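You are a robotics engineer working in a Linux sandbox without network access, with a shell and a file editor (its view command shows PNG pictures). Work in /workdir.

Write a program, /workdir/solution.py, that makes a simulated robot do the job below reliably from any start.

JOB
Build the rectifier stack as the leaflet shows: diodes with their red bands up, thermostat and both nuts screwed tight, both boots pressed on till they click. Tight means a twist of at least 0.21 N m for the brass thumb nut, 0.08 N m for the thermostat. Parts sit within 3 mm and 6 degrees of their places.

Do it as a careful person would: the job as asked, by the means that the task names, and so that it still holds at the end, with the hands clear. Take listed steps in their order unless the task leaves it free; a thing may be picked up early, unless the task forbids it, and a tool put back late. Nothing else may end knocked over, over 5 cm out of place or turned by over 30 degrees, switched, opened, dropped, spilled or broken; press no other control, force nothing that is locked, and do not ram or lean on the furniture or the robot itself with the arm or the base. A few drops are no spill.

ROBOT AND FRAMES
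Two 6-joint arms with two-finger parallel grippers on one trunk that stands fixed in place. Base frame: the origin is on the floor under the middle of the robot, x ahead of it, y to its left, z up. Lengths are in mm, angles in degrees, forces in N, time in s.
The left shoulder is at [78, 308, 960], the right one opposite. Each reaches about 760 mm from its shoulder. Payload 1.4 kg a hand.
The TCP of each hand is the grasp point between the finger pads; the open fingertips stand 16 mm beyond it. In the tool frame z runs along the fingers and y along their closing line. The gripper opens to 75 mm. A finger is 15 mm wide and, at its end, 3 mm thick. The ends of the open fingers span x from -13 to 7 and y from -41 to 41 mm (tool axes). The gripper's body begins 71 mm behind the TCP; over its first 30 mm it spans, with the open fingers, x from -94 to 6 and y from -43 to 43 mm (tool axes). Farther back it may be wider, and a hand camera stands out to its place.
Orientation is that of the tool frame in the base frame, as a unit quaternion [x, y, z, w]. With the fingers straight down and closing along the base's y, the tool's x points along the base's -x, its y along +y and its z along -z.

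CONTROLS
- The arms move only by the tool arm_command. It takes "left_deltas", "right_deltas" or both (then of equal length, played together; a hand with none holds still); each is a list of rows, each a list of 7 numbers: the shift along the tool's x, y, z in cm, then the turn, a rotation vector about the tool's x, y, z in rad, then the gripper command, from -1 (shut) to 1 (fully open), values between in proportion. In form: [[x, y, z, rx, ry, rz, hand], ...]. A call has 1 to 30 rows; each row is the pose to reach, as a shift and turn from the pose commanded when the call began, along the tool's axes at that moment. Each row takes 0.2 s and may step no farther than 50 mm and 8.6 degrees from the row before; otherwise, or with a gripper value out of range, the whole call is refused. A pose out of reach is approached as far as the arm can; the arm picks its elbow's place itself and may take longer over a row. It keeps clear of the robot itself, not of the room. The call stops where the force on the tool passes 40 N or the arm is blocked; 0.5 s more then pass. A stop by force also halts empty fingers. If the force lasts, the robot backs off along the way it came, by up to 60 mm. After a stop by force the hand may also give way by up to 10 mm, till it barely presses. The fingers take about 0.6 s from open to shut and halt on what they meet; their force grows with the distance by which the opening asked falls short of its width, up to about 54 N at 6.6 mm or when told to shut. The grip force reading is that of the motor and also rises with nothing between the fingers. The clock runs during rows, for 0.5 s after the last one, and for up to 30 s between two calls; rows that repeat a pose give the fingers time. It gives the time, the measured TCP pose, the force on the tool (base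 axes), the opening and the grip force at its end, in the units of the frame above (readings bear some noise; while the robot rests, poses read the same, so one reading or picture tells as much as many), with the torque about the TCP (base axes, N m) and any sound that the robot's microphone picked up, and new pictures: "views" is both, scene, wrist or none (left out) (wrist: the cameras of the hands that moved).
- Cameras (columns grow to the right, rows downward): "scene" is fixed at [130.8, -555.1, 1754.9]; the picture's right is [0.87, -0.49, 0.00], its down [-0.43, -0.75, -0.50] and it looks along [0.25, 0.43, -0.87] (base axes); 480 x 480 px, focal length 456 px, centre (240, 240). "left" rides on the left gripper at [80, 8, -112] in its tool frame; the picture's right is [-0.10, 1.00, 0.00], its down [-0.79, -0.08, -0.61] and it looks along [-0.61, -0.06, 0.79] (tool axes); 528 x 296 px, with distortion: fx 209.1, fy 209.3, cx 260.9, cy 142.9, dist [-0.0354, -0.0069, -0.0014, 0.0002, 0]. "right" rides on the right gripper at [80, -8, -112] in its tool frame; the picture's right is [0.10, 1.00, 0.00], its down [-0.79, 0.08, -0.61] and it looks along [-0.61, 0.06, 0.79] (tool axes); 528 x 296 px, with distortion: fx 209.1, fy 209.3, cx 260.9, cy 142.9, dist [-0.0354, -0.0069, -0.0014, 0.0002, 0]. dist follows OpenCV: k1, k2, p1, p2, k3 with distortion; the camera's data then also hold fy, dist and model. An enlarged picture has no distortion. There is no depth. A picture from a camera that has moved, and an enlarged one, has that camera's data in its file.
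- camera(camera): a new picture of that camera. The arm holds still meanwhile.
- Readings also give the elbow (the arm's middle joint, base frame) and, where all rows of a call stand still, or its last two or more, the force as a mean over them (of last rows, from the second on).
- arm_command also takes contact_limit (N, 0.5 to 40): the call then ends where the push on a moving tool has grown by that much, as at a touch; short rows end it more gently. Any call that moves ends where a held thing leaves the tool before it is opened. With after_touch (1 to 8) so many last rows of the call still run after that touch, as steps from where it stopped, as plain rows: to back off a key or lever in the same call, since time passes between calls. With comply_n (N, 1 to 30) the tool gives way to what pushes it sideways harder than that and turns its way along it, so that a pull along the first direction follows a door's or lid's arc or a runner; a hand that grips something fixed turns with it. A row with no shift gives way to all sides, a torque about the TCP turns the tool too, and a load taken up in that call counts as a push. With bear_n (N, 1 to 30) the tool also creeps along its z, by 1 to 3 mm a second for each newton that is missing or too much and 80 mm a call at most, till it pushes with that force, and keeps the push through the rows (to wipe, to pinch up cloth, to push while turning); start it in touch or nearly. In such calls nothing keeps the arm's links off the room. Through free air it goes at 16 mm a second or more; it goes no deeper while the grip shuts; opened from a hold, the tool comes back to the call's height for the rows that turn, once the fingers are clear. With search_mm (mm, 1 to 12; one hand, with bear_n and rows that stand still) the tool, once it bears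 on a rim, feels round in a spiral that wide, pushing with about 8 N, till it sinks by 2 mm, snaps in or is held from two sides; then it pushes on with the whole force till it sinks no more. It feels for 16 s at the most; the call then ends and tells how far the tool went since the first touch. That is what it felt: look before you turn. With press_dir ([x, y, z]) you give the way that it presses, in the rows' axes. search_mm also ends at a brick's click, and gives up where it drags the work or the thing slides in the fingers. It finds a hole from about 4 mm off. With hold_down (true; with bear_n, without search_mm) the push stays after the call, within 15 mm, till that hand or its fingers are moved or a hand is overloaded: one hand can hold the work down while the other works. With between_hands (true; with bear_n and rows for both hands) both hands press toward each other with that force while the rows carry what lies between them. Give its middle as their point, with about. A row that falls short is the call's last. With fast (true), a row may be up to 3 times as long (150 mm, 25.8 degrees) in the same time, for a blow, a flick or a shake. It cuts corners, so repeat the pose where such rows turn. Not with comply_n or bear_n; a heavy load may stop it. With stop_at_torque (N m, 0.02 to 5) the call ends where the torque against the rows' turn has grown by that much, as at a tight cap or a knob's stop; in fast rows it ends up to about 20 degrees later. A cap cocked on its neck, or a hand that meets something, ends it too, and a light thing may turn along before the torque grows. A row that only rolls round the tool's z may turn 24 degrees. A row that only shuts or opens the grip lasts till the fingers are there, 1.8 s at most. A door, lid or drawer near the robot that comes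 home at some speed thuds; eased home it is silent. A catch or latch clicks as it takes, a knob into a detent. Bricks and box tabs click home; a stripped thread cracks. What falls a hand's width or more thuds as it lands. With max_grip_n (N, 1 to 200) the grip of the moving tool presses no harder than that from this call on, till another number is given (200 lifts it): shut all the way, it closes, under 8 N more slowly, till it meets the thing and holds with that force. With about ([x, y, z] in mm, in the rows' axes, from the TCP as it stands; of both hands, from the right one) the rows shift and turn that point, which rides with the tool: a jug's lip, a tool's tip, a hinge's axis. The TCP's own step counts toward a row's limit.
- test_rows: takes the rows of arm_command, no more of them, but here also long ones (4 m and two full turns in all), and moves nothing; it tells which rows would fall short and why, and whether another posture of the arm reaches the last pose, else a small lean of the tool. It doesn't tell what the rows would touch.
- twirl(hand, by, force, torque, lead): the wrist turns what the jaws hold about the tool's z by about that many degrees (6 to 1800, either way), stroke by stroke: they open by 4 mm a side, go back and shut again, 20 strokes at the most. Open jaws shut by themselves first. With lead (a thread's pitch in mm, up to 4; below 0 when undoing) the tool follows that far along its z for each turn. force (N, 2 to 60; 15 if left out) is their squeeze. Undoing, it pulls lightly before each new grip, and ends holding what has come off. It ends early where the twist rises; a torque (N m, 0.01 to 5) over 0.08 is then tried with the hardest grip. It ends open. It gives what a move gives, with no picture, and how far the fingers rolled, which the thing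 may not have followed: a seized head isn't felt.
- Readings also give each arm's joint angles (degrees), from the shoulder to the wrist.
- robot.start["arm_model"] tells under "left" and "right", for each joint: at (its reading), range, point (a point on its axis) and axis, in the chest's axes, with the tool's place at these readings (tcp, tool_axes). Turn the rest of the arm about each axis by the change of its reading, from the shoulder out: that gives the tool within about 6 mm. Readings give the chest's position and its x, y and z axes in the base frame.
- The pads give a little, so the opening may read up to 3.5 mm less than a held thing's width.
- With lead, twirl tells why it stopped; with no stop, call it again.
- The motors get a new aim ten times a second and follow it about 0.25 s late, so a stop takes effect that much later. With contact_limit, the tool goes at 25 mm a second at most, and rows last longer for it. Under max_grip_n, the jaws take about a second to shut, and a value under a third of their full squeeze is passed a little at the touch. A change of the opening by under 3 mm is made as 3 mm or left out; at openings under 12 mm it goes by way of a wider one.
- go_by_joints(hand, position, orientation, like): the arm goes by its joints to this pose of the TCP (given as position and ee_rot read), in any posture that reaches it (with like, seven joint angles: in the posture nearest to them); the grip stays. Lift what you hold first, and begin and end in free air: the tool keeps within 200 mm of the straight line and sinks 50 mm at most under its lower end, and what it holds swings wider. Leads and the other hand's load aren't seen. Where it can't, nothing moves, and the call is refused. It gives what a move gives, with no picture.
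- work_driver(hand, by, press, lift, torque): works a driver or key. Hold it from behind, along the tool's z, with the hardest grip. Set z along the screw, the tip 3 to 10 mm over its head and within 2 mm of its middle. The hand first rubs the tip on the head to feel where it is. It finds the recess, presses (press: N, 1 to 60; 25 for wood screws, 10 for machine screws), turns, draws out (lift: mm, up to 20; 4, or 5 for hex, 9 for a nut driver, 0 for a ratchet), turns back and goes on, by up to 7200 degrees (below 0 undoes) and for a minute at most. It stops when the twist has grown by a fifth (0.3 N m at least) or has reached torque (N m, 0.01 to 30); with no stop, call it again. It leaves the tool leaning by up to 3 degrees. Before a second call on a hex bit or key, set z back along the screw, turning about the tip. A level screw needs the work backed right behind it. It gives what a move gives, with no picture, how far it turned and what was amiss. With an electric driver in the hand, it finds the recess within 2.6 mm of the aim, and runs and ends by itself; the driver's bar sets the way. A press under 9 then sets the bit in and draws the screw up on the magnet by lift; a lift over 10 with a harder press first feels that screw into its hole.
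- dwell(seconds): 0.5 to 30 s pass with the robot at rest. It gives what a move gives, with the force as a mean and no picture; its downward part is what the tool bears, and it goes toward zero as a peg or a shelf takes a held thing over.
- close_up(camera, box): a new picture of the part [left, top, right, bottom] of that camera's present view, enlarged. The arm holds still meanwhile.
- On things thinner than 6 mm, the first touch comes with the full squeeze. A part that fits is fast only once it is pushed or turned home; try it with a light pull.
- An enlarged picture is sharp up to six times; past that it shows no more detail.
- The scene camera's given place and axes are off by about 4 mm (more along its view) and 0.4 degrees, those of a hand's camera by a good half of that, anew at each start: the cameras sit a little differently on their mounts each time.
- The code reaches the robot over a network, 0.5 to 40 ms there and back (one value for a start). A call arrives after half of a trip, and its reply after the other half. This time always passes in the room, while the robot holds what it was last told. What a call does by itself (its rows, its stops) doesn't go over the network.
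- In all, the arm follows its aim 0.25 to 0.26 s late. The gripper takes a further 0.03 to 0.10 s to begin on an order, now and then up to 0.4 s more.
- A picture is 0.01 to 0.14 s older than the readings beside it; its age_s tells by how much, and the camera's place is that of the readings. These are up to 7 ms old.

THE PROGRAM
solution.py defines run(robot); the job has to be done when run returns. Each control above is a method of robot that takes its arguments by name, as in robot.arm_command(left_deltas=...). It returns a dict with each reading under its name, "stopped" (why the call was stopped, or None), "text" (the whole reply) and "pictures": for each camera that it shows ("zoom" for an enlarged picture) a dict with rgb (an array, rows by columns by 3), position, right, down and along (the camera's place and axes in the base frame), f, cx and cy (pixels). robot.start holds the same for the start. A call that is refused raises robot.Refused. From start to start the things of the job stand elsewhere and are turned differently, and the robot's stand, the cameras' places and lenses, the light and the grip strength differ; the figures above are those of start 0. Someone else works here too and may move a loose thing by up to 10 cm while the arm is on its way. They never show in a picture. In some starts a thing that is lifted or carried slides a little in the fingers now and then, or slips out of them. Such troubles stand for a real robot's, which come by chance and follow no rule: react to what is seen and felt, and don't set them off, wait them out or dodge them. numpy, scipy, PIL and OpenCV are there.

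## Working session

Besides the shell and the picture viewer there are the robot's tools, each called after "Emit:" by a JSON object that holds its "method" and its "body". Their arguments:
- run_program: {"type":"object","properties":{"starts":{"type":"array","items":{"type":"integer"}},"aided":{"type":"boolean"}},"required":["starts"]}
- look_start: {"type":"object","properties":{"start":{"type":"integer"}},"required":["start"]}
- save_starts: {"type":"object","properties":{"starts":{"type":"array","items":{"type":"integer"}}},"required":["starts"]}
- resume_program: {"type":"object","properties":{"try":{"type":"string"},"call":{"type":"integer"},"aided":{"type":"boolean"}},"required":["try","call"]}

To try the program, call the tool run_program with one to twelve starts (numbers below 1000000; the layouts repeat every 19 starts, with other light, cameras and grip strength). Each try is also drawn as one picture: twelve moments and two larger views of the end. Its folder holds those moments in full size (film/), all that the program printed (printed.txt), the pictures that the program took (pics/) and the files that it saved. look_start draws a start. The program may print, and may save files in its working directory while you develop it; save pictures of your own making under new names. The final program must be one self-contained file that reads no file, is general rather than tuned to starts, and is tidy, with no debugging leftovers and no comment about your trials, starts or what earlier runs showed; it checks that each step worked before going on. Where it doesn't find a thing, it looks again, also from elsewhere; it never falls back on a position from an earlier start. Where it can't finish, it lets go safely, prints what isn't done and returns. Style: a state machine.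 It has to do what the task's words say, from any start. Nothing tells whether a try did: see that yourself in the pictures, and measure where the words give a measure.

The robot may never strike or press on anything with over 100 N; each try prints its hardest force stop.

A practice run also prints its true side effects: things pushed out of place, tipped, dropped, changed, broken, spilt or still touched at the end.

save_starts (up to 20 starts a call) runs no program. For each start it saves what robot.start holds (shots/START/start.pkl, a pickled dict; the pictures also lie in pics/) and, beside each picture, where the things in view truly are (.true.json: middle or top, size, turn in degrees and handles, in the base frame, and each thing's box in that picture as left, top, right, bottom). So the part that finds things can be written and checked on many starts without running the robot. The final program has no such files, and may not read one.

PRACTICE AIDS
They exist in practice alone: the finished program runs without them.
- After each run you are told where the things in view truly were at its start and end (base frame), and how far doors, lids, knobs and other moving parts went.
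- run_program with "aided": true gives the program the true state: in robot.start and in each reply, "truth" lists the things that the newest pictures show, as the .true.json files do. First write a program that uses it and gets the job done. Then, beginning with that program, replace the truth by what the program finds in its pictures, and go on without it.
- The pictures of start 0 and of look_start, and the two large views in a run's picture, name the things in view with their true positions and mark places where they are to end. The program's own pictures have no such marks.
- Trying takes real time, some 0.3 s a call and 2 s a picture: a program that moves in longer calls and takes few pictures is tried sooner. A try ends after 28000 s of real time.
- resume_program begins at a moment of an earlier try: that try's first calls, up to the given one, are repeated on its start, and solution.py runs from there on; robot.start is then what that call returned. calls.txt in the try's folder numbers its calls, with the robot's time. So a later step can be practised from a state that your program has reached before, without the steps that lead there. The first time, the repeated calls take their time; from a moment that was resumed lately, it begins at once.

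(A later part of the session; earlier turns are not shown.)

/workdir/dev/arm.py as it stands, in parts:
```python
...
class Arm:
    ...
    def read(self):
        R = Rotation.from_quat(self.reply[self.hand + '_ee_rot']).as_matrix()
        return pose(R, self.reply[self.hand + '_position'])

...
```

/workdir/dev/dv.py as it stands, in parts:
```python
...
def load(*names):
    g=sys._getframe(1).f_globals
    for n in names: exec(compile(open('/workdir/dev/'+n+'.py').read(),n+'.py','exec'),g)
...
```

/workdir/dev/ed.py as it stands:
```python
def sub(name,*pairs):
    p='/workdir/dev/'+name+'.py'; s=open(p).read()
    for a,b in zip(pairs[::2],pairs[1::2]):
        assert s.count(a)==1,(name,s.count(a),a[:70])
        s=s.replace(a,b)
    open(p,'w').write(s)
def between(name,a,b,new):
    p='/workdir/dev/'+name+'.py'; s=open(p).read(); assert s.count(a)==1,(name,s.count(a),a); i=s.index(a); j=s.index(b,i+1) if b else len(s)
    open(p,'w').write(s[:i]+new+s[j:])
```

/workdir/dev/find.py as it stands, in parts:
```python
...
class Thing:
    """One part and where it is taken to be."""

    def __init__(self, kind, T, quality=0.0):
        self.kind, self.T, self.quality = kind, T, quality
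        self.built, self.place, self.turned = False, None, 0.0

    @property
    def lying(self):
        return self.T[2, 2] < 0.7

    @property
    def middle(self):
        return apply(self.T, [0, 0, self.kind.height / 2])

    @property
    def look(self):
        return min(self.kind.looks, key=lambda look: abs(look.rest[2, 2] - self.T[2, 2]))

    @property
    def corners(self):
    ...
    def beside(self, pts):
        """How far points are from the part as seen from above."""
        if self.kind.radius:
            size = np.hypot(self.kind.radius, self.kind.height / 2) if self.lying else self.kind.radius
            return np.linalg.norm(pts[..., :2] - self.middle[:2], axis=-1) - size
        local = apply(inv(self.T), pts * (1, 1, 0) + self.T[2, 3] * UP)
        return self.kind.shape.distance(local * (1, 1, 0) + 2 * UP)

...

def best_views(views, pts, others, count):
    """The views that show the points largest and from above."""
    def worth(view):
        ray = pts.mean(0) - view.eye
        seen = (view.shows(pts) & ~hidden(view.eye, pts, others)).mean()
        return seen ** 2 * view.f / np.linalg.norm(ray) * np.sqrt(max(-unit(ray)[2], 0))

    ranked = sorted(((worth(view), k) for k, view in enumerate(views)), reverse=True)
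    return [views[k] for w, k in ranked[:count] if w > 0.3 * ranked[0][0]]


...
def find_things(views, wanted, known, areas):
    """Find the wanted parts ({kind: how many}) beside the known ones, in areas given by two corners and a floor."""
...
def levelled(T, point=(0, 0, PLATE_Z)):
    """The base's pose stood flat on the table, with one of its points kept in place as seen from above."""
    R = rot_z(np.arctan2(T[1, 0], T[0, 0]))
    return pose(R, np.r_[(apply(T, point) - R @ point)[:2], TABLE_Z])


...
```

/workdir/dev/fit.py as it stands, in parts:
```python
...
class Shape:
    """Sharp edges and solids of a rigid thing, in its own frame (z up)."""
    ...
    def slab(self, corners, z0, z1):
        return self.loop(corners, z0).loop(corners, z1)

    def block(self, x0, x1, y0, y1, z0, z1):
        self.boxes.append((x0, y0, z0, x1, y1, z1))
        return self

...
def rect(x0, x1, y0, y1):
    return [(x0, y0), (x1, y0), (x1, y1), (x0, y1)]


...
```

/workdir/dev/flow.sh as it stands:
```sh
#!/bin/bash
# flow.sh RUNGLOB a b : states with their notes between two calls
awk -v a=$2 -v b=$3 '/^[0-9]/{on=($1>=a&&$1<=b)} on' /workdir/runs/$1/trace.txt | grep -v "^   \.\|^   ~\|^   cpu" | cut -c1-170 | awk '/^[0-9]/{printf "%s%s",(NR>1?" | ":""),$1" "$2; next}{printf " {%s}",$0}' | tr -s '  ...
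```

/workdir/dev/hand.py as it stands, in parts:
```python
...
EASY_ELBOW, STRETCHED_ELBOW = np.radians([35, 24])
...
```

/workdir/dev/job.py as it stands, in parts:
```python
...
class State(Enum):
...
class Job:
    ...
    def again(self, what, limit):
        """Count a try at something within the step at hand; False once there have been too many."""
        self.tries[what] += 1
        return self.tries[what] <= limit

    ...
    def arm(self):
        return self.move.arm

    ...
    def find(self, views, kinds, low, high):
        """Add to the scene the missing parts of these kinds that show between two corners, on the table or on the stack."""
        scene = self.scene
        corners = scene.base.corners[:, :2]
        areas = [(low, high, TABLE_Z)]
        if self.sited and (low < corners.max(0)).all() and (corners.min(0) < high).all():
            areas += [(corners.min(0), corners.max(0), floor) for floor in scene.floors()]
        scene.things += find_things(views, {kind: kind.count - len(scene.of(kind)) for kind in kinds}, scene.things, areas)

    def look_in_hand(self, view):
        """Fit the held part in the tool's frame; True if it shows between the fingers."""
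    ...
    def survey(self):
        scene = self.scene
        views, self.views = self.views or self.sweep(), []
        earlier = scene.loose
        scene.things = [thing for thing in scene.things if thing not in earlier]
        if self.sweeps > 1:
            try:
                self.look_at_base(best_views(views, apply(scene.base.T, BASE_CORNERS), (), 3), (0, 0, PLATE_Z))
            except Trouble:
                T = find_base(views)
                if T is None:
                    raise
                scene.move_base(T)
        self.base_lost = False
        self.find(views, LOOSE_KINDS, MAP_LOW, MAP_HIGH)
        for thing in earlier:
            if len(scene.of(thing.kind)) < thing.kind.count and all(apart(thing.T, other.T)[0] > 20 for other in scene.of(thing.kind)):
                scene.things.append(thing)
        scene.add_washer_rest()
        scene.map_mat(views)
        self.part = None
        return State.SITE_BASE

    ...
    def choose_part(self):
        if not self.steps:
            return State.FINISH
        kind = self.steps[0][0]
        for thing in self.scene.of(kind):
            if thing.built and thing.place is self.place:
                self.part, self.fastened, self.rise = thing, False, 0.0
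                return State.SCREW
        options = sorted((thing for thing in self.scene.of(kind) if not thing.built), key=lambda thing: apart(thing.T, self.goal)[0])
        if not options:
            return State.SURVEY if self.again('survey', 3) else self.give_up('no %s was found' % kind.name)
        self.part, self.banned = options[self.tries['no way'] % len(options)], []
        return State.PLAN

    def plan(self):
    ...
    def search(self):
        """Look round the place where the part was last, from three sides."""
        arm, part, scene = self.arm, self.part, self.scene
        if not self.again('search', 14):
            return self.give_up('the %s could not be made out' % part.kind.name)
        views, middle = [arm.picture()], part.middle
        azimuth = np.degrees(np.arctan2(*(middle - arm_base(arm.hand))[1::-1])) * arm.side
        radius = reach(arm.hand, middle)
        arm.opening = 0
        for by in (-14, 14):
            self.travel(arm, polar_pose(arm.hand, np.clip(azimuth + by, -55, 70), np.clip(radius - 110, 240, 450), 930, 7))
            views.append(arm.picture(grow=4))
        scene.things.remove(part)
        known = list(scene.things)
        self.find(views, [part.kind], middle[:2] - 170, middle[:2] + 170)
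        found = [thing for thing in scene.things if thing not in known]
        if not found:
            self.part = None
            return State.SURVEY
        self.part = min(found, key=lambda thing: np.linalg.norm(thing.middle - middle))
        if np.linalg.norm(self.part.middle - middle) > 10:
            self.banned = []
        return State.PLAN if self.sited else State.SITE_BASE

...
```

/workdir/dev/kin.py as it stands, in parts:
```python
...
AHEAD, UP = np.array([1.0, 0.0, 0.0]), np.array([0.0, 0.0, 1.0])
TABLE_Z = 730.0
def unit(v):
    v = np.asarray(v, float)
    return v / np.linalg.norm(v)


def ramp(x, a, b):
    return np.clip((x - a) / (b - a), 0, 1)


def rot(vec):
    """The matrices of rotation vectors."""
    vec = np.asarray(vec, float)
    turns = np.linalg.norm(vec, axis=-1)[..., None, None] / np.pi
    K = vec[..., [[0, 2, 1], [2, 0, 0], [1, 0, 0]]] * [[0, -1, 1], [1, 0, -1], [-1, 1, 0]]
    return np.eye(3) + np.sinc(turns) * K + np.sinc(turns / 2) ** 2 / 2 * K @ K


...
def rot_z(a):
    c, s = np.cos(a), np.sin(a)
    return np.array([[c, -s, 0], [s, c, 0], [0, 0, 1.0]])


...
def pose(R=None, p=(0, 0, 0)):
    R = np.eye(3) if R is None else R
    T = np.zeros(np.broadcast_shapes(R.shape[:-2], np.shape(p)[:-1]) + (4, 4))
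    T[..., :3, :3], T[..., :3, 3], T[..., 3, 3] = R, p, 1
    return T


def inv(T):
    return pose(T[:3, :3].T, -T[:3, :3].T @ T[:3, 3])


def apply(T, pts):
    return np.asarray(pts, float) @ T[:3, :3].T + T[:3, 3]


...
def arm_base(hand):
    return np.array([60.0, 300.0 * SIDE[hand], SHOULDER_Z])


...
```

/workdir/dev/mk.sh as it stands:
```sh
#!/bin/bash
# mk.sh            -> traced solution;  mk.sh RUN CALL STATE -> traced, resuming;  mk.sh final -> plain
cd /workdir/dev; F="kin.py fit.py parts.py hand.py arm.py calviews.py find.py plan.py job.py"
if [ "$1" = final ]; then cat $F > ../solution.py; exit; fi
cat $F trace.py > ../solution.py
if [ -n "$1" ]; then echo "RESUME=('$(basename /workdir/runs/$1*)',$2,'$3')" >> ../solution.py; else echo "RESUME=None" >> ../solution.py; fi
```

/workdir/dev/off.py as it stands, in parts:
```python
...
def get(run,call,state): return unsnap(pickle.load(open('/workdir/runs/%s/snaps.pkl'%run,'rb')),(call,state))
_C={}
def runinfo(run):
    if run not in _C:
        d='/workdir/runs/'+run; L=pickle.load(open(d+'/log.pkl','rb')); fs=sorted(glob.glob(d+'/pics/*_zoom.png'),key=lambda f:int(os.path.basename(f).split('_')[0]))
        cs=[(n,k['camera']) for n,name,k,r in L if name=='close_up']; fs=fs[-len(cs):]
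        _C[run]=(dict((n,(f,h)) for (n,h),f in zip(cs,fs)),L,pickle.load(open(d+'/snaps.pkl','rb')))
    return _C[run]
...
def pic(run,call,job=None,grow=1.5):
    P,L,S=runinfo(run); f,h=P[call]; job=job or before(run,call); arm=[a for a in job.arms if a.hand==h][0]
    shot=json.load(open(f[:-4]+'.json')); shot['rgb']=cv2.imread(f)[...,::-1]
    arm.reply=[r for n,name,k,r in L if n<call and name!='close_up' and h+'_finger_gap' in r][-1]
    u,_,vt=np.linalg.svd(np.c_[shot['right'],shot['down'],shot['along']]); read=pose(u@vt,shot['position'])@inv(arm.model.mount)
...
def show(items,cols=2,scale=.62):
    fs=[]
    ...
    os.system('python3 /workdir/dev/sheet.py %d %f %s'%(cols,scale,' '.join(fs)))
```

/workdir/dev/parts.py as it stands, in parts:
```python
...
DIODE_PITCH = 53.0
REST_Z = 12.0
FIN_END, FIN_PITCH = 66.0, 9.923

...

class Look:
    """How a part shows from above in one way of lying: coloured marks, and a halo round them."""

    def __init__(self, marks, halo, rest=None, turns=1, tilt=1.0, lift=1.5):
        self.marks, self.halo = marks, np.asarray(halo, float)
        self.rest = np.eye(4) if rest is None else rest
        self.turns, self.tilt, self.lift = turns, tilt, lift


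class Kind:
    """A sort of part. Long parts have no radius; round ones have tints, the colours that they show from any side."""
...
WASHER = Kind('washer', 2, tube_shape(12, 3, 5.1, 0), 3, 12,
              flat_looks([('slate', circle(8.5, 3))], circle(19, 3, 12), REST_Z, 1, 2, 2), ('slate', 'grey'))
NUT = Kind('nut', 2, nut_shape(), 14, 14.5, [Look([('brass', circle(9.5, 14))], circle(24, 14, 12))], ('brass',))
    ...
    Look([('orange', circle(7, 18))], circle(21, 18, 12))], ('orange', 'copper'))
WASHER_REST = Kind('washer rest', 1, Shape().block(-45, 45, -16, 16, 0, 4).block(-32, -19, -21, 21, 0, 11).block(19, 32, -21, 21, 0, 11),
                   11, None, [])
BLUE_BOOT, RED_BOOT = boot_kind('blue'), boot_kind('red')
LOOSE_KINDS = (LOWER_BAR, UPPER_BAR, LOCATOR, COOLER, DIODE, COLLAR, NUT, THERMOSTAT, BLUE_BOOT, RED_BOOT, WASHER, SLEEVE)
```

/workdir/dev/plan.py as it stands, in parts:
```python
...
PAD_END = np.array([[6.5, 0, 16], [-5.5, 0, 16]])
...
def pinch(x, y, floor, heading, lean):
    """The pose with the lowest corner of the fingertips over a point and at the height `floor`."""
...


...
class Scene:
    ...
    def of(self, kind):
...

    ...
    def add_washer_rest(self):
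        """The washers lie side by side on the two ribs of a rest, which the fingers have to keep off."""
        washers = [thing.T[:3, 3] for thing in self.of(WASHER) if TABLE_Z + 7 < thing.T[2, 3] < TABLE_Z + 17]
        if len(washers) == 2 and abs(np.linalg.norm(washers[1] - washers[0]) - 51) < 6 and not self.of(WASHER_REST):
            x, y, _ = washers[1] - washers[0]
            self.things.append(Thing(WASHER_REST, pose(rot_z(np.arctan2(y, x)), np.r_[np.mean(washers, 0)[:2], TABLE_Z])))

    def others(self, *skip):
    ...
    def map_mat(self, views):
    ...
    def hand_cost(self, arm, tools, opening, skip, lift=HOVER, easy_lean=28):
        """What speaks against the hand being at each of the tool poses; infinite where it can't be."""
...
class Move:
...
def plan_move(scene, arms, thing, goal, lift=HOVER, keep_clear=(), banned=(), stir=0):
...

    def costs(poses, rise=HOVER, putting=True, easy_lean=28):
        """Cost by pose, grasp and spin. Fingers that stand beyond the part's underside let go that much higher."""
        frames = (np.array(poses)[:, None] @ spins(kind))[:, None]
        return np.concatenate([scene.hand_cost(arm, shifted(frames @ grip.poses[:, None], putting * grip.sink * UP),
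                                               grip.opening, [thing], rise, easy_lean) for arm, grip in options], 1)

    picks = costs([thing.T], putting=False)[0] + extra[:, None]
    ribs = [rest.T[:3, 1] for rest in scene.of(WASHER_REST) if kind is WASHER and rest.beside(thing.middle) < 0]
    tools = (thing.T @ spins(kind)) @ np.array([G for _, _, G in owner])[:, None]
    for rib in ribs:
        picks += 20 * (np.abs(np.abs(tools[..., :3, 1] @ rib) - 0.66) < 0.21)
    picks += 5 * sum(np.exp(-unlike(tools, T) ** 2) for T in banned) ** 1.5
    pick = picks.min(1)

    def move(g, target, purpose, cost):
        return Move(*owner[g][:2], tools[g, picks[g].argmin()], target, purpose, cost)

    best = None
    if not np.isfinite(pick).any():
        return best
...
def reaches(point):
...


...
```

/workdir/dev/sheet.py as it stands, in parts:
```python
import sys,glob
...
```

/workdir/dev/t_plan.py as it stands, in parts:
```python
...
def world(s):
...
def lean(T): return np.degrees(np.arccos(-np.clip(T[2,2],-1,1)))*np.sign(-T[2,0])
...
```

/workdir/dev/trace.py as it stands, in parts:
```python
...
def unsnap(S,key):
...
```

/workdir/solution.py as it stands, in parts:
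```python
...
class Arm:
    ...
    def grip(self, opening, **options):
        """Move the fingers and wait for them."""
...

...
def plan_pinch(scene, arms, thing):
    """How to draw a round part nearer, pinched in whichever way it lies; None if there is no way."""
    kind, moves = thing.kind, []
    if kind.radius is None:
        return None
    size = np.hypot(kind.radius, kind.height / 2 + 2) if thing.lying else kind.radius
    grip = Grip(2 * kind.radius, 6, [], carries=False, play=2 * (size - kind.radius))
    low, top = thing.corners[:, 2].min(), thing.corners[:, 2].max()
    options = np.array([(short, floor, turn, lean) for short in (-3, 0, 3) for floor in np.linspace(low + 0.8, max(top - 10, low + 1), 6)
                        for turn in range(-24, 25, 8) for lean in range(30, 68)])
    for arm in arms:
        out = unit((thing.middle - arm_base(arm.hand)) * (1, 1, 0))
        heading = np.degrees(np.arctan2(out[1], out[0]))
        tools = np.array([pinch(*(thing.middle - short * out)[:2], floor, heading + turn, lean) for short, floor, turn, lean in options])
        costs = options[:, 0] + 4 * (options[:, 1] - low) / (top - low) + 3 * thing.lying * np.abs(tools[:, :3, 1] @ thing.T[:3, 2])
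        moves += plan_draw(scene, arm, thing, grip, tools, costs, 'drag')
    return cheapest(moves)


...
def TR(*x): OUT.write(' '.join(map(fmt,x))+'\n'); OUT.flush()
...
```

View /tmp/a.png

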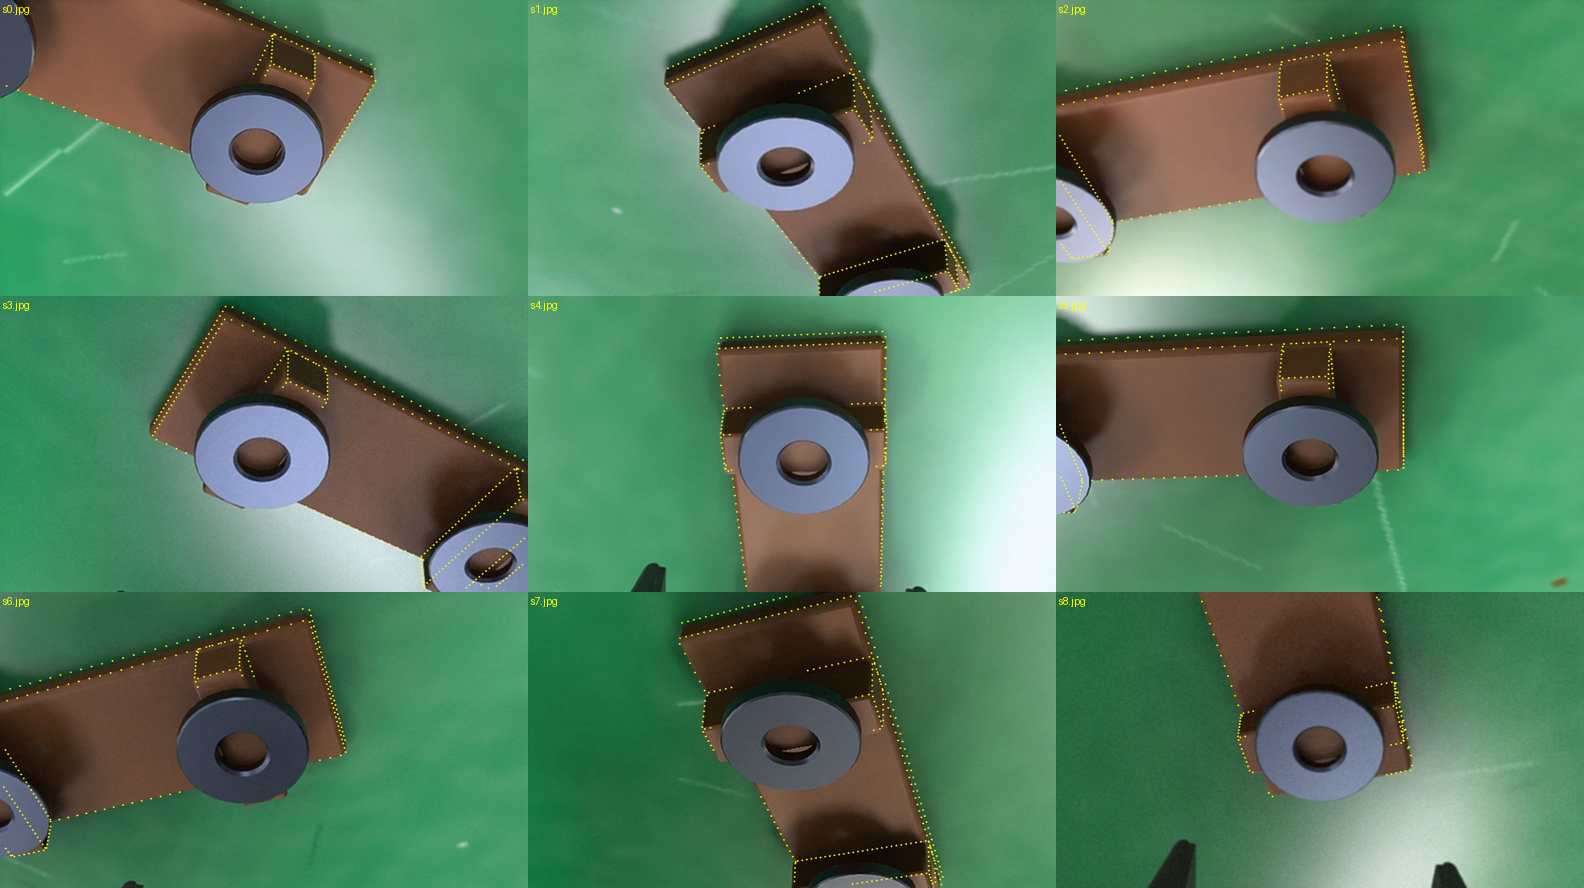

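```bash
cd /workdir/dev; cat t_plan.py | head -60; python3 - <<'E'
import pickle
W=pickle.load(open('worlds.pkl','rb')); print(type(W), list(W)[:25] if isinstance(W,dict) else len(W)); w=W[0]; print(type(w), str(w)[:600])
E
```

```text
from data import *
import time
load('kin','fit','parts','hand','arm','find','plan')
S=pickle.load(open('states.pkl','rb')); K={k.name:k for k in LOOSE_KINDS+(BASE,)}
def world(s):
    sc=Scene(); sc.things=[Thing(K[n],T) for n,T in S[s]['things']]; sc.open_mat=S[s]['mat']; sc.add_washer_rest(); arms=[]
    for h in SIDE:
        a=Dummy(); a.hand=h; a.shunned=[]; a.side=SIDE[h]; a.model=ArmModel(h); a.model.x=S[s]['x'][h]; a.model.fingers=S[s]['fingers'][h]@pose(None,(-.9,0,2.3)); arms.append(a)
    return sc,arms
def lean(T): return np.degrees(np.arccos(-np.clip(T[2,2],-1,1)))*np.sign(-T[2,0])
def dry(sc,arms):
    out=[]
    for k in range(10):
        pull,way,block=plan_tow(sc,arms)
        if pull is None: break
        for t in block:
            m=plan_move(sc,arms,t,None,keep_clear=[Thing(BASE,T) for T in way])
            out.append('clear '+t.kind.name[:4]+('' if m else 'FAIL'))
            if m: t.T=settled(t.kind,m.target)
        sc.base.T=towed(sc.base.T,*pull)[-1]; out.append('tow%+d%s'%(pull[0],pull[1][:2].astype(int).tolist()))
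    out.append('at %s %d c%.0f'%(sc.base.T[:2,3].astype(int).tolist(),np.degrees(np.arctan2(*sc.base.T[1::-1,0])),site_cost(sc.base.T,far_approaches(sc,arms))))
    for kind,place in STEPS:
        c=[t for t in sc.of(kind) if not t.built]
        if not c: out.append(kind.name+':missing'); continue
        goal=sc.base.T@place; t=min(c,key=lambda t:np.linalg.norm(t.T[:2,3]-goal[:2,3])); o=''
        for k in range(6):
            m=plan_move(sc,arms,t,goal,entry_rise(kind,place)+14)
            if m is None: o+='FAIL(r%d)'%min(np.linalg.norm(t.middle[:2]-arm_base(h)[:2]) for h in SIDE); break
            o+='%s%s%d%s '%(m.purpose[0],m.arm.hand[0].upper(),lean(m.tool),'' if m.grip.width in(54,50,2*kind.shape.drums[0][2] if kind.radius else 0) else 'w%d'%m.grip.width); t.T=settled(kind,m.target)
            if m.purpose=='build': break
        if o.count(' ')>1 or 'FAIL' in o or m.cost>6: out.append('%s:%s'%(''.join(w[:3] for w in kind.name.split()),o.strip()))
        t.T=goal; t.built=True
    return out
if __name__=='__main__':
  for s in map(int,sys.argv[1:]):
    sc,arms=world(s); t0=time.process_time(); print(s,' | '.join(dry(sc,arms)),'%.0fs'%(time.process_time()-t0),flush=True)
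<class 'dict'> [0, 1, 2, 3, 4, 5, 6, 7, 8, 9, 10, 11, 12, 13, 14, 15, 16, 17, 18]
<class 'tuple'> (array([[0., 0., 0., ..., 0., 0., 0.],
       [0., 0., 0., ..., 0., 0., 0.],
       [0., 0., 0., ..., 0., 0., 0.],
       ...,
       [0., 0., 0., ..., 0., 0., 0.],
       [0., 0., 0., ..., 0., 0., 0.],
       [0., 0., 0., ..., 0., 0., 0.]], shape=(430, 200), dtype=float32), array([[0., 0., 0., ..., 0., 0., 0.],
       [0., 0., 0., ..., 0., 0., 0.],
       [0., 0., 0., ..., 0., 0., 0.],
       ...,
       [0., 0., 0., ..., 0., 0., 0.],
       [0., 0., 0., ..., 0., 0., 0.],
       [0., 0., 0., ..., 0., 0., 0.]], shape=(430, 200), dtype=float32), array([[0.06317692, 0.06317834, 0.06336915, ..., 
```

```bash
cd /workdir/dev; cat > /tmp/w4.py <<'E'
exec(open('/workdir/dev/t_plan.py').read().split("if __name__")[0])
for s in range(19):
    sc,arms=world(s); ws=sc.of(WASHER); rest=sc.of(WASHER_REST)
    if not rest: print(s,'no rest',[w.T[:3,3].round() for w in ws]); continue
    rest=rest[0]; sc.things=[t for t in sc.things if t.kind in (WASHER,NUT,BLUE_BOOT,RED_BOOT)]; out=[]
    for w in ws:
        o=[]
        for el in (EASY_ELBOW,STRETCHED_ELBOW):
            best=(99,0,0)
            for a in arms:
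                a.model.least_elbow=el
                T=np.array([pinch(*w.T[:2,3],740,h,l) for h in range(0,360,5) for l in range(0,62,3)])
                c=sc.hand_cost(a,T,36,[w],25); ang=np.degrees(np.arccos(np.abs(T[:,:3,1]@rest.T[:3,0])))
                if np.isfinite(c).any():
                    k=np.argmin(np.where(np.isfinite(c),np.maximum(ang,25)+.01*c,999)); best=min(best,(ang[k],lean(T[k]),c[k]))
            o.append('ang%.0f lean%.0f c%.0f'%best)
        out.append('r%d '%min(reaches(w.middle))+' / '.join(o))
    print(s,' | '.join(out))
E
python3 /tmp/w4.py
```

```text
Traceback (most recent call last):
  File "/tmp/w4.py", line 1, in <module>
    exec(open('/workdir/dev/t_plan.py').read().split("if __name__")[0])
    ~~~~^^^^^^^^^^^^^^^^^^^^^^^^^^^^^^^^^^^^^^^^^^^^^^^^^^^^^^^^^^^^^^^
  File "<string>", line 1, in <module>
ModuleNotFoundError: No module named 'data'
```

```bash
cd /workdir/dev; PYTHONPATH=. python3 /tmp/w4.py
```

```text
Traceback (most recent call last):
  File "/tmp/w4.py", line 1, in <module>
    exec(open('/workdir/dev/t_plan.py').read().split("if __name__")[0])
    ~~~~^^^^^^^^^^^^^^^^^^^^^^^^^^^^^^^^^^^^^^^^^^^^^^^^^^^^^^^^^^^^^^^
  File "<string>", line 1, in <module>
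  File "/workdir/dev/data.py", line 1, in <module>
    from dv import *
  File "/workdir/dev/dv.py", line 1, in <module>
    import pickle,cv2,glob,sys,os,json
ModuleNotFoundError: No module named 'cv2'
```

```bash
cd /workdir/dev; echo $PYTHONPATH; PYTHONPATH=$PYTHONPATH:. python3 /tmp/w4.py
```

```text
  File "/tmp/w4.py", line 13, in <module>
    c=sc.hand_cost(a,T,36,[w],25); ang=np.degrees(np.arccos(np.abs(T[:,:3,1]@rest.T[:3,0])))
  File "plan.py", line 240, in hand_cost
    room = self.clearance(pts, balls[:, 3], skip)
  File "plan.py", line 205, in clearance
    for things, top in (([self.base], STUD_TOP), ([t for t in self.things if t.kind is not BASE], None)):
                          ^^^^^^^^^
  File "plan.py", line 145, in base
    return self.of(BASE)[0]
           ~~~~~~~~~~~~~^^^
IndexError: list index out of range
```

```bash
cd /workdir/dev; sed -i 's/if t.kind in (WASHER,NUT,BLUE_BOOT,RED_BOOT)\];/if t.kind in (BASE,WASHER,NUT,BLUE_BOOT,RED_BOOT)]; sc.base.T=pose(None,(380,100,730));/' /tmp/w4.py; cp /tmp/w4.py t_rib.py; python3 t_rib.py
```

```text
0 r476 ang25 lean12 c2 / ang25 lean12 c2 | r529 ang25 lean15 c3 / ang25 lean15 c3
1 r462 ang22 lean12 c2 / ang22 lean12 c2 | r414 ang22 lean12 c2 / ang22 lean12 c2
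2 r540 ang22 lean21 c3 / ang22 lean18 c3 | r577 ang22 lean27 c3 / ang22 lean27 c3
3 r562 ang21 lean27 c3 / ang21 lean24 c3 | r513 ang21 lean15 c3 / ang21 lean15 c3
4 r514 ang21 lean15 c3 / ang21 lean15 c3 | r469 ang21 lean12 c2 / ang21 lean12 c2
5 r536 ang23 lean21 c3 / ang23 lean15 c3 | r509 ang23 lean15 c2 / ang23 lean15 c2
6 r528 ang24 lean15 c3 / ang24 lean15 c3 | r476 ang24 lean12 c3 / ang24 lean12 c3
7 r427 ang16 lean9 c2 / ang16 lean9 c2 | r396 ang9 lean9 c2 / ang9 lean9 c2
8 r576 ang20 lean42 c4 / ang20 lean36 c3 | r526 ang20 lean15 c3 / ang20 lean15 c3
9 r485 ang25 lean12 c3 / ang25 lean12 c3 | r434 ang25 lean12 c2 / ang25 lean12 c2
10 r351 ang23 lean9 c2 / ang22 lean54 c13 | r300 ang22 lean9 c2 / ang22 lean9 c2
11 r456 ang24 lean12 c2 / ang24 lean12 c2 | r416 ang24 lean9 c2 / ang24 lean9 c2
12 r516 ang23 lean15 c3 / ang23 lean15 c3 | r473 ang23 lean15 c2 / ang23 lean15 c2
13 r401 ang22 lean12 c2 / ang22 lean12 c2 | r354 ang22 lean9 c2 / ang22 lean9 c2
14 r616 ang25 lean45 c4 / ang25 lean42 c4 | r569 ang25 lean27 c3 / ang25 lean24 c3
15 r587 ang7 lean42 c1 / ang7 lean36 c1 | r629 ang23 lean42 c4 / ang23 lean39 c4
16 r663 ang39 lean51 c7 / ang34 lean54 c13 | r612 ang24 lean45 c4 / ang24 lean42 c4
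17 r504 ang24 lean15 c3 / ang24 lean15 c3 | r549 ang24 lean24 c3 / ang24 lean18 c3
18 r400 ang21 lean12 c2 / ang21 lean12 c2 | r355 ang21 lean9 c2 / ang21 lean9 c2
```

```bash
cd /workdir/dev; python3 - <<'E'
exec(open('/workdir/dev/ed.py').read())
sub('parts',"""WASHER_REST = Kind('washer rest', 1, Shape().block(-45, 45, -16, 16, 0, 4).block(-32, -19, -21, 21, 0, 11).block(19, 32, -21, 21, 0, 11),
                   11, None, [])
""","""WASHER_REST = Kind('washer rest', 1, rest_shape(), REST_Z, None, [])
""","""REST_Z = 12.0
""","""REST_Z, RIB_X = 12.0, 25.8
""","""class Look:
""","""def rest_shape():
    s = Shape().block(-42, 42, -15, 15, 0, 3.5).slab(rect(-42, 42, -15, 15), 0, 3.5)
    for x in (-RIB_X, RIB_X):
        s.block(x - 4, x + 4, -15, 15, 3.5, REST_Z).slab(rect(x - 4, x + 4, -15, 15), 3.5, REST_Z)
        s.lines += [((u, v, 3.5), (u, v, REST_Z)) for u, v in rect(x - 4, x + 4, -15, 15)]
    return s


class Look:
""")
sub('find',"""def best_views(""","""def rest_under(view, washer):
    \"\"\"The pose of the rest that has a washer on one of its ribs; None if it doesn't show.\"\"\"
    frames = pose(rot(np.radians(np.arange(0, 360, 10))[:, None] * UP), washer.T[:3, 3] - REST_Z * UP) @ pose(None, (RIB_X, 0, 0))
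    fits = [refine([view], WASHER_REST.shape, T, (2, 2, 1.5, 0.5, 0.5, 5), washer.middle, [(WASHER.shape, washer.T)], reaches=(9, 6, 4, 2))
            for T in frames]
    fit = max(fits, key=lambda f: (f.merit - 0.15) * f.count)
    return levelled(fit.T, (-RIB_X, 0, REST_Z)) if fit.merit > 0.27 else None


def best_views(""")
E
cat > /tmp/w5.py <<'E'
exec(open('/workdir/dev/off.py').read())
import time
for d in sorted(glob.glob('/workdir/runs/04[2-5]_start*')):
    run=os.path.basename(d)
    if not os.path.exists(d+'/snaps.pkl'): continue
    P,L,S=runinfo(run); o=[]
    for k in [k for k in S if k[1]=='GRASP']:
        job=unsnap(S,k)
        if job.part.kind is not WASHER or job.part.T[2,3]<737 or k[0] not in P: continue
        rest=job.scene.of(WASHER_REST)[0]; v=pic(run,k[0],job); t=time.time()
        _r=refine; F=[]
        def refine(*a,**kw): f=_r(*a,**kw); F.append(f); return f
        T=rest_under(v,job.part); refine=_r; b=max(F,key=lambda f:(f.merit-.15)*f.count)
        o.append('None' if T is None else '%.0fmm/%.0fdeg/%.2f'%(np.linalg.norm((T-rest.T)[:2,3]),np.degrees(np.arccos(min(abs(T[:3,0]@rest.T[:3,0]),1))),b.merit))
    print(run[4:],*o,'%.1fs'%(time.time()-t)); _C.clear()
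E
python3 /tmp/w5.py
```

```text
start133 2mm/1deg/0.54 None None 0.4s
start138 1mm/1deg/0.57 2mm/1deg/0.38 0.5s
start146 3mm/1deg/0.39 None 1mm/1deg/0.78 1mm/3deg/0.47 0.5s
start158 None 1mm/1deg/0.56 1mm/1deg/0.48 0.5s
start135 2mm/0deg/0.32 5mm/0deg/0.51 0.5s
start140 0mm/0deg/0.45 2mm/1deg/0.27 0.5s
start141 3mm/0deg/0.66 None None 0.5s
start151 37mm/89deg/0.30 1mm/1deg/0.79 1mm/6deg/0.59 0.4s
start134 0mm/0deg/0.65 0mm/0deg/0.74 1mm/1deg/0.64 0.4s
start150 2mm/0deg/0.47 2mm/0deg/0.36 2mm/0deg/0.38 3mm/0deg/0.53 1mm/0deg/0.75 2mm/0deg/0.68 0.4s
start136 4mm/0deg/0.46 4mm/3deg/0.53 0.4s
start142 50mm/1deg/0.54 4mm/3deg/0.71 8mm/10deg/0.42 0.4s
start143 None 4mm/0deg/0.48 0.4s
start147 0.5s
start148 1mm/0deg/0.30 0.5s
start149 49mm/1deg/0.37 None None None None 94mm/1deg/0.30 0.5s
start159 0mm/0deg/0.52 None 1mm/1deg/0.45 0.3s
start170 35mm/89deg/0.34 1mm/1deg/0.76 1mm/0deg/0.60 0.6s
```

```bash
cd /workdir/dev; python3 - <<'E'
exec(open('/workdir/dev/ed.py').read())
between('find',"def rest_under(","def best_views(","")
between('parts',"def rest_shape():","class Look:","""def rest_shape():
    s = Shape().block(-42, 42, -15, 15, 0, 3.5)
    for x in (-RIB_X, RIB_X):
        s.block(x - 4, x + 4, -15, 15, 3.5, REST_Z)
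    return s


""")
sub('plan',"""        if len(washers) == 2 and abs(np.linalg.norm(washers[1] - washers[0]) - 51) < 6 and not self.of(WASHER_REST):
            x, y, _ = washers[1] - washers[0]
            self.things.append(Thing(WASHER_REST, pose(rot_z(np.arctan2(y, x)), np.r_[np.mean(washers, 0)[:2], TABLE_Z])))
""","""        if len(washers) == 2 and abs(np.linalg.norm(washers[1] - washers[0]) - 2 * RIB_X) < 6:
            x, y, _ = washers[1] - washers[0]
            rest = Thing(WASHER_REST, pose(rot_z(np.arctan2(y, x)), np.r_[np.mean(washers, 0)[:2], TABLE_Z]))
            self.things = [thing for thing in self.things if thing.kind is not WASHER_REST] + [rest]

    def rests_under(self, thing):
        return [rest for rest in self.of(WASHER_REST) if thing.on_rib and rest.beside(thing.middle) < 0]
""","""if TABLE_Z + 7 < thing.T[2, 3] < TABLE_Z + 17]""","""if thing.on_rib]""",
"""    ribs = [rest.T[:3, 1] for rest in scene.of(WASHER_REST) if kind is WASHER and rest.beside(thing.middle) < 0]
""","",
"""    for rib in ribs:
        picks += 20 * (np.abs(np.abs(tools[..., :3, 1] @ rib) - 0.66) < 0.21)
""","""    for rest in scene.rests_under(thing):
        picks += 40 * ramp(np.abs(tools[..., :3, 1] @ rest.T[:3, 1]), 0.3, 0.9) ** 2
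""")
sub('find',"""    @property
    def middle(self):""","""    @property
    def on_rib(self):
        return self.kind is WASHER and abs(self.T[2, 3] - TABLE_Z - REST_Z) < 5

    @property
    def middle(self):""")
sub('job',"""        self.part, self.banned = options[self.tries['no way'] % len(options)], []
        return State.PLAN
""","""        self.part, self.banned = options[self.tries['no way'] % len(options)], []
        return State.SEARCH if self.part.on_rib and not self.scene.rests_under(self.part) and self.again('rest', 1) else State.PLAN
""","""        scene.things += find_things(views, {kind: kind.count - len(scene.of(kind)) for kind in kinds}, scene.things, areas)
""","""        scene.things += find_things(views, {kind: kind.count - len(scene.of(kind)) for kind in kinds}, scene.things, areas)
        scene.add_washer_rest()
""","""        scene.add_washer_rest()
        scene.map_mat(views)
""","""        scene.map_mat(views)
""","""found = [thing for thing in scene.things if thing not in known]""","""found = [thing for thing in scene.of(part.kind) if thing not in known]""")
E
grep -n "WASHER_REST" plan.py job.py find.py; ./flow.sh '045*147' 140 150; cat > /tmp/p1.py <<'E'
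exec(open('/workdir/dev/off.py').read())
job=get('045_start147',145,'GRASP'); t=job.move.tool; p=job.part
print('axis',p.T[:3,2].round(2),'tool y',t[:3,1].round(2),'tool z',t[:3,2].round(2),'middle',p.middle.round(1),'seems',job.seems)
print('pad ends in part frame',apply(inv(p.T)@t,PAD_END).round(1),'world',apply(t,PAD_END).round(1))
out=unit((p.middle-arm_base('right'))*(1,1,0)); print(out)
for el in (EASY_ELBOW,STRETCHED_ELBOW):
  job.arm.model.least_elbow=el
  for short in (-12,-9,-6,-3,0):
    h=np.degrees(np.arctan2(out[1],out[0])); T=np.array([pinch(*(p.middle-short*out)[:2],731,h+tu,l) for tu in range(-40,41,4) for l in range(30,68)]).reshape(21,-1,4,4)
    c=job.scene.hand_cost(job.arm,T,40,[p],25).min(1); print(short,[tu for tu,x in zip(range(-40,41,4),c) if np.isfinite(x)])
E
python3 /tmp/p1.py
```

```text
plan.py:161:            rest = Thing(WASHER_REST, pose(rot_z(np.arctan2(y, x)), np.r_[np.mean(washers, 0)[:2], TABLE_Z]))
plan.py:162:            self.things = [thing for thing in self.things if thing.kind is not WASHER_REST] + [rest]
plan.py:165:        return [rest for rest in self.of(WASHER_REST) if thing.on_rib and rest.beside(thing.middle) < 0]
find.py:258:               if other.kind is not WASHER_REST and thing.middle[2] < max(other.middle[2] + other.kind.height / 2, TABLE_Z + 40))
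140 SITE_BASE {base [371 -4 730] -124.0 None} | 140 CHOOSE_PART | 140 PLAN {move drag right lean 50 w 22 cost 6.2 from [752 -262 740] r 698 lying to [655 -236 740]} | 140 INSPECT | 144 PLAN {move drag right lean 50 w 22 cost 1.8 from [753 -263 741] r 700 lying to [657 -238 741]} | 144 INSPECT | 145 GRASP | 150 PLAN {move drag right lean 50 w 22 cost 1.8 from [753 -263 741] r 700 lying to [657 -238 741]} | 150 INSPECT
axis [ 0.55  0.83 -0.  ] tool y [-0.06  1.    0.  ] tool z [ 0.78  0.05 -0.63] middle [ 758.8 -255.1  740.5] seems -2.2619294457340704
pad ends in part frame [[-0.5  0.8  9.4]
 [-9.8 -5.3 14. ]] world [[ 757.8 -255.1  741. ]
 [ 765.4 -254.7  750.3]]
[ 1.    0.06 -0.  ]
-12 []
-9 []
-6 []
-3 []
0 []
-12 []
-9 []
-6 []
-3 []
0 []
```

```bash
cd /workdir/dev; python3 - <<'E'
exec(open('/workdir/dev/ed.py').read())
sub('plan',"""    options = np.array([(short, floor, turn, lean) for short in (-3, 0, 3) for floor in np.linspace(low + 0.8, max(top - 10, low + 1), 6)
                        for turn in range(-24, 25, 8) for lean in range(30, 68)])
""","""    shorts, highest = ((-6, -3, 0), low + kind.radius - 5) if thing.lying else ((-3, 0, 3), max(top - 10, low + 1))
    options = np.array(list(product(shorts, np.linspace(low + 0.8, highest, 6), range(-24, 25, 8), range(30, 68))))
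""")
E
./mk.sh 045_start147 145 GRASP; cat >> ../solution.py <<'E'
def experiment(job):
    arm=job.arm
    for n in (7,4,10,30):
        for k in range(3):
            t=arm.reply['time']; arm.grip(0,max_grip_n=n); TR('n',n,'gap',arm.gap,'dt',arm.reply['time']-t,arm.reply[arm.hand+'_grip_force'])
        arm.grip(43); TR('open',arm.gap)
E
```

```text
(no output)
```

Emit:
{"method": "resume_program", "body": {"try": "045_start147", "call": 145}}

```text
start 147: the program ran to its end; ended at 324 s after 16 calls; force stops 0; side effects: none; picture: runs/046_start147/film.png
truly, at the start (base frame, mm): lower heat sink middle [498.0, 107.0, 785.0], turned -86.0 degrees; lower bus bar middle [542.0, 371.0, 752.0], turned -85.0 degrees; upper bus bar middle [551.0, -225.0, 752.0], turned -90.0 degrees; diode locator middle [665.0, 149.0, 745.0], turned -86.0 degrees; disc diode middle [406.0, 576.0, 740.0], turned -110.0 degrees; disc diode middle [386.0, 334.0, 740.0], turned 79.0 degrees; disc diode middle [274.0, 169.0, 740.0], turned -32.0 degrees; upper heat sink middle [753.0, 413.0, 748.0], turned 172.0 degrees; stud sleeve middle [445.0, -143.0, 748.0], turned 36.0 degrees; insulating collar middle [394.0, -418.0, 734.0], turned 16.0 degrees; thrust washer middle [623.0, -376.0, 743.0], turned -120.0 degrees; stud sleeve middle [405.0, -198.0, 748.0], turned -155.0 degrees; insulating collar middle [602.0, -66.0, 734.0], turned -145.0 degrees; thrust washer middle [668.0, -402.0, 743.0], turned -120.0 degrees; blue terminal boot middle [612.0, 546.0, 739.0], turned 79.0 degrees; red terminal boot middle [298.0, 442.0, 739.0], turned -116.0 degrees
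truly, at the end (base frame, mm): lower heat sink middle [367.0, -1.0, 785.0], turned -124.0 degrees; lower bus bar middle [542.0, 371.0, 752.0], turned -85.0 degrees; upper bus bar middle [551.0, -225.0, 752.0], turned -90.0 degrees; diode locator middle [665.0, 149.0, 745.0], turned -86.0 degrees; disc diode middle [406.0, 576.0, 740.0], turned -110.0 degrees; disc diode middle [386.0, 334.0, 740.0], turned 79.0 degrees; disc diode middle [274.0, 169.0, 740.0], turned -32.0 degrees; upper heat sink middle [753.0, 413.0, 748.0], turned 172.0 degrees; stud sleeve middle [445.0, -143.0, 748.0], turned 36.0 degrees; insulating collar middle [394.0, -418.0, 734.0], turned 16.0 degrees; thrust washer middle [623.0, -376.0, 743.0], turned -120.0 degrees; stud sleeve middle [405.0, -198.0, 748.0], turned -155.0 degrees; insulating collar middle [602.0, -66.0, 734.0], turned -145.0 degrees; thrust washer middle [668.0, -402.0, 743.0], turned -120.0 degrees; blue terminal boot middle [612.0, 546.0, 739.0], turned 79.0 degrees; red terminal boot middle [298.0, 442.0, 739.0], turned -116.0 degrees
```

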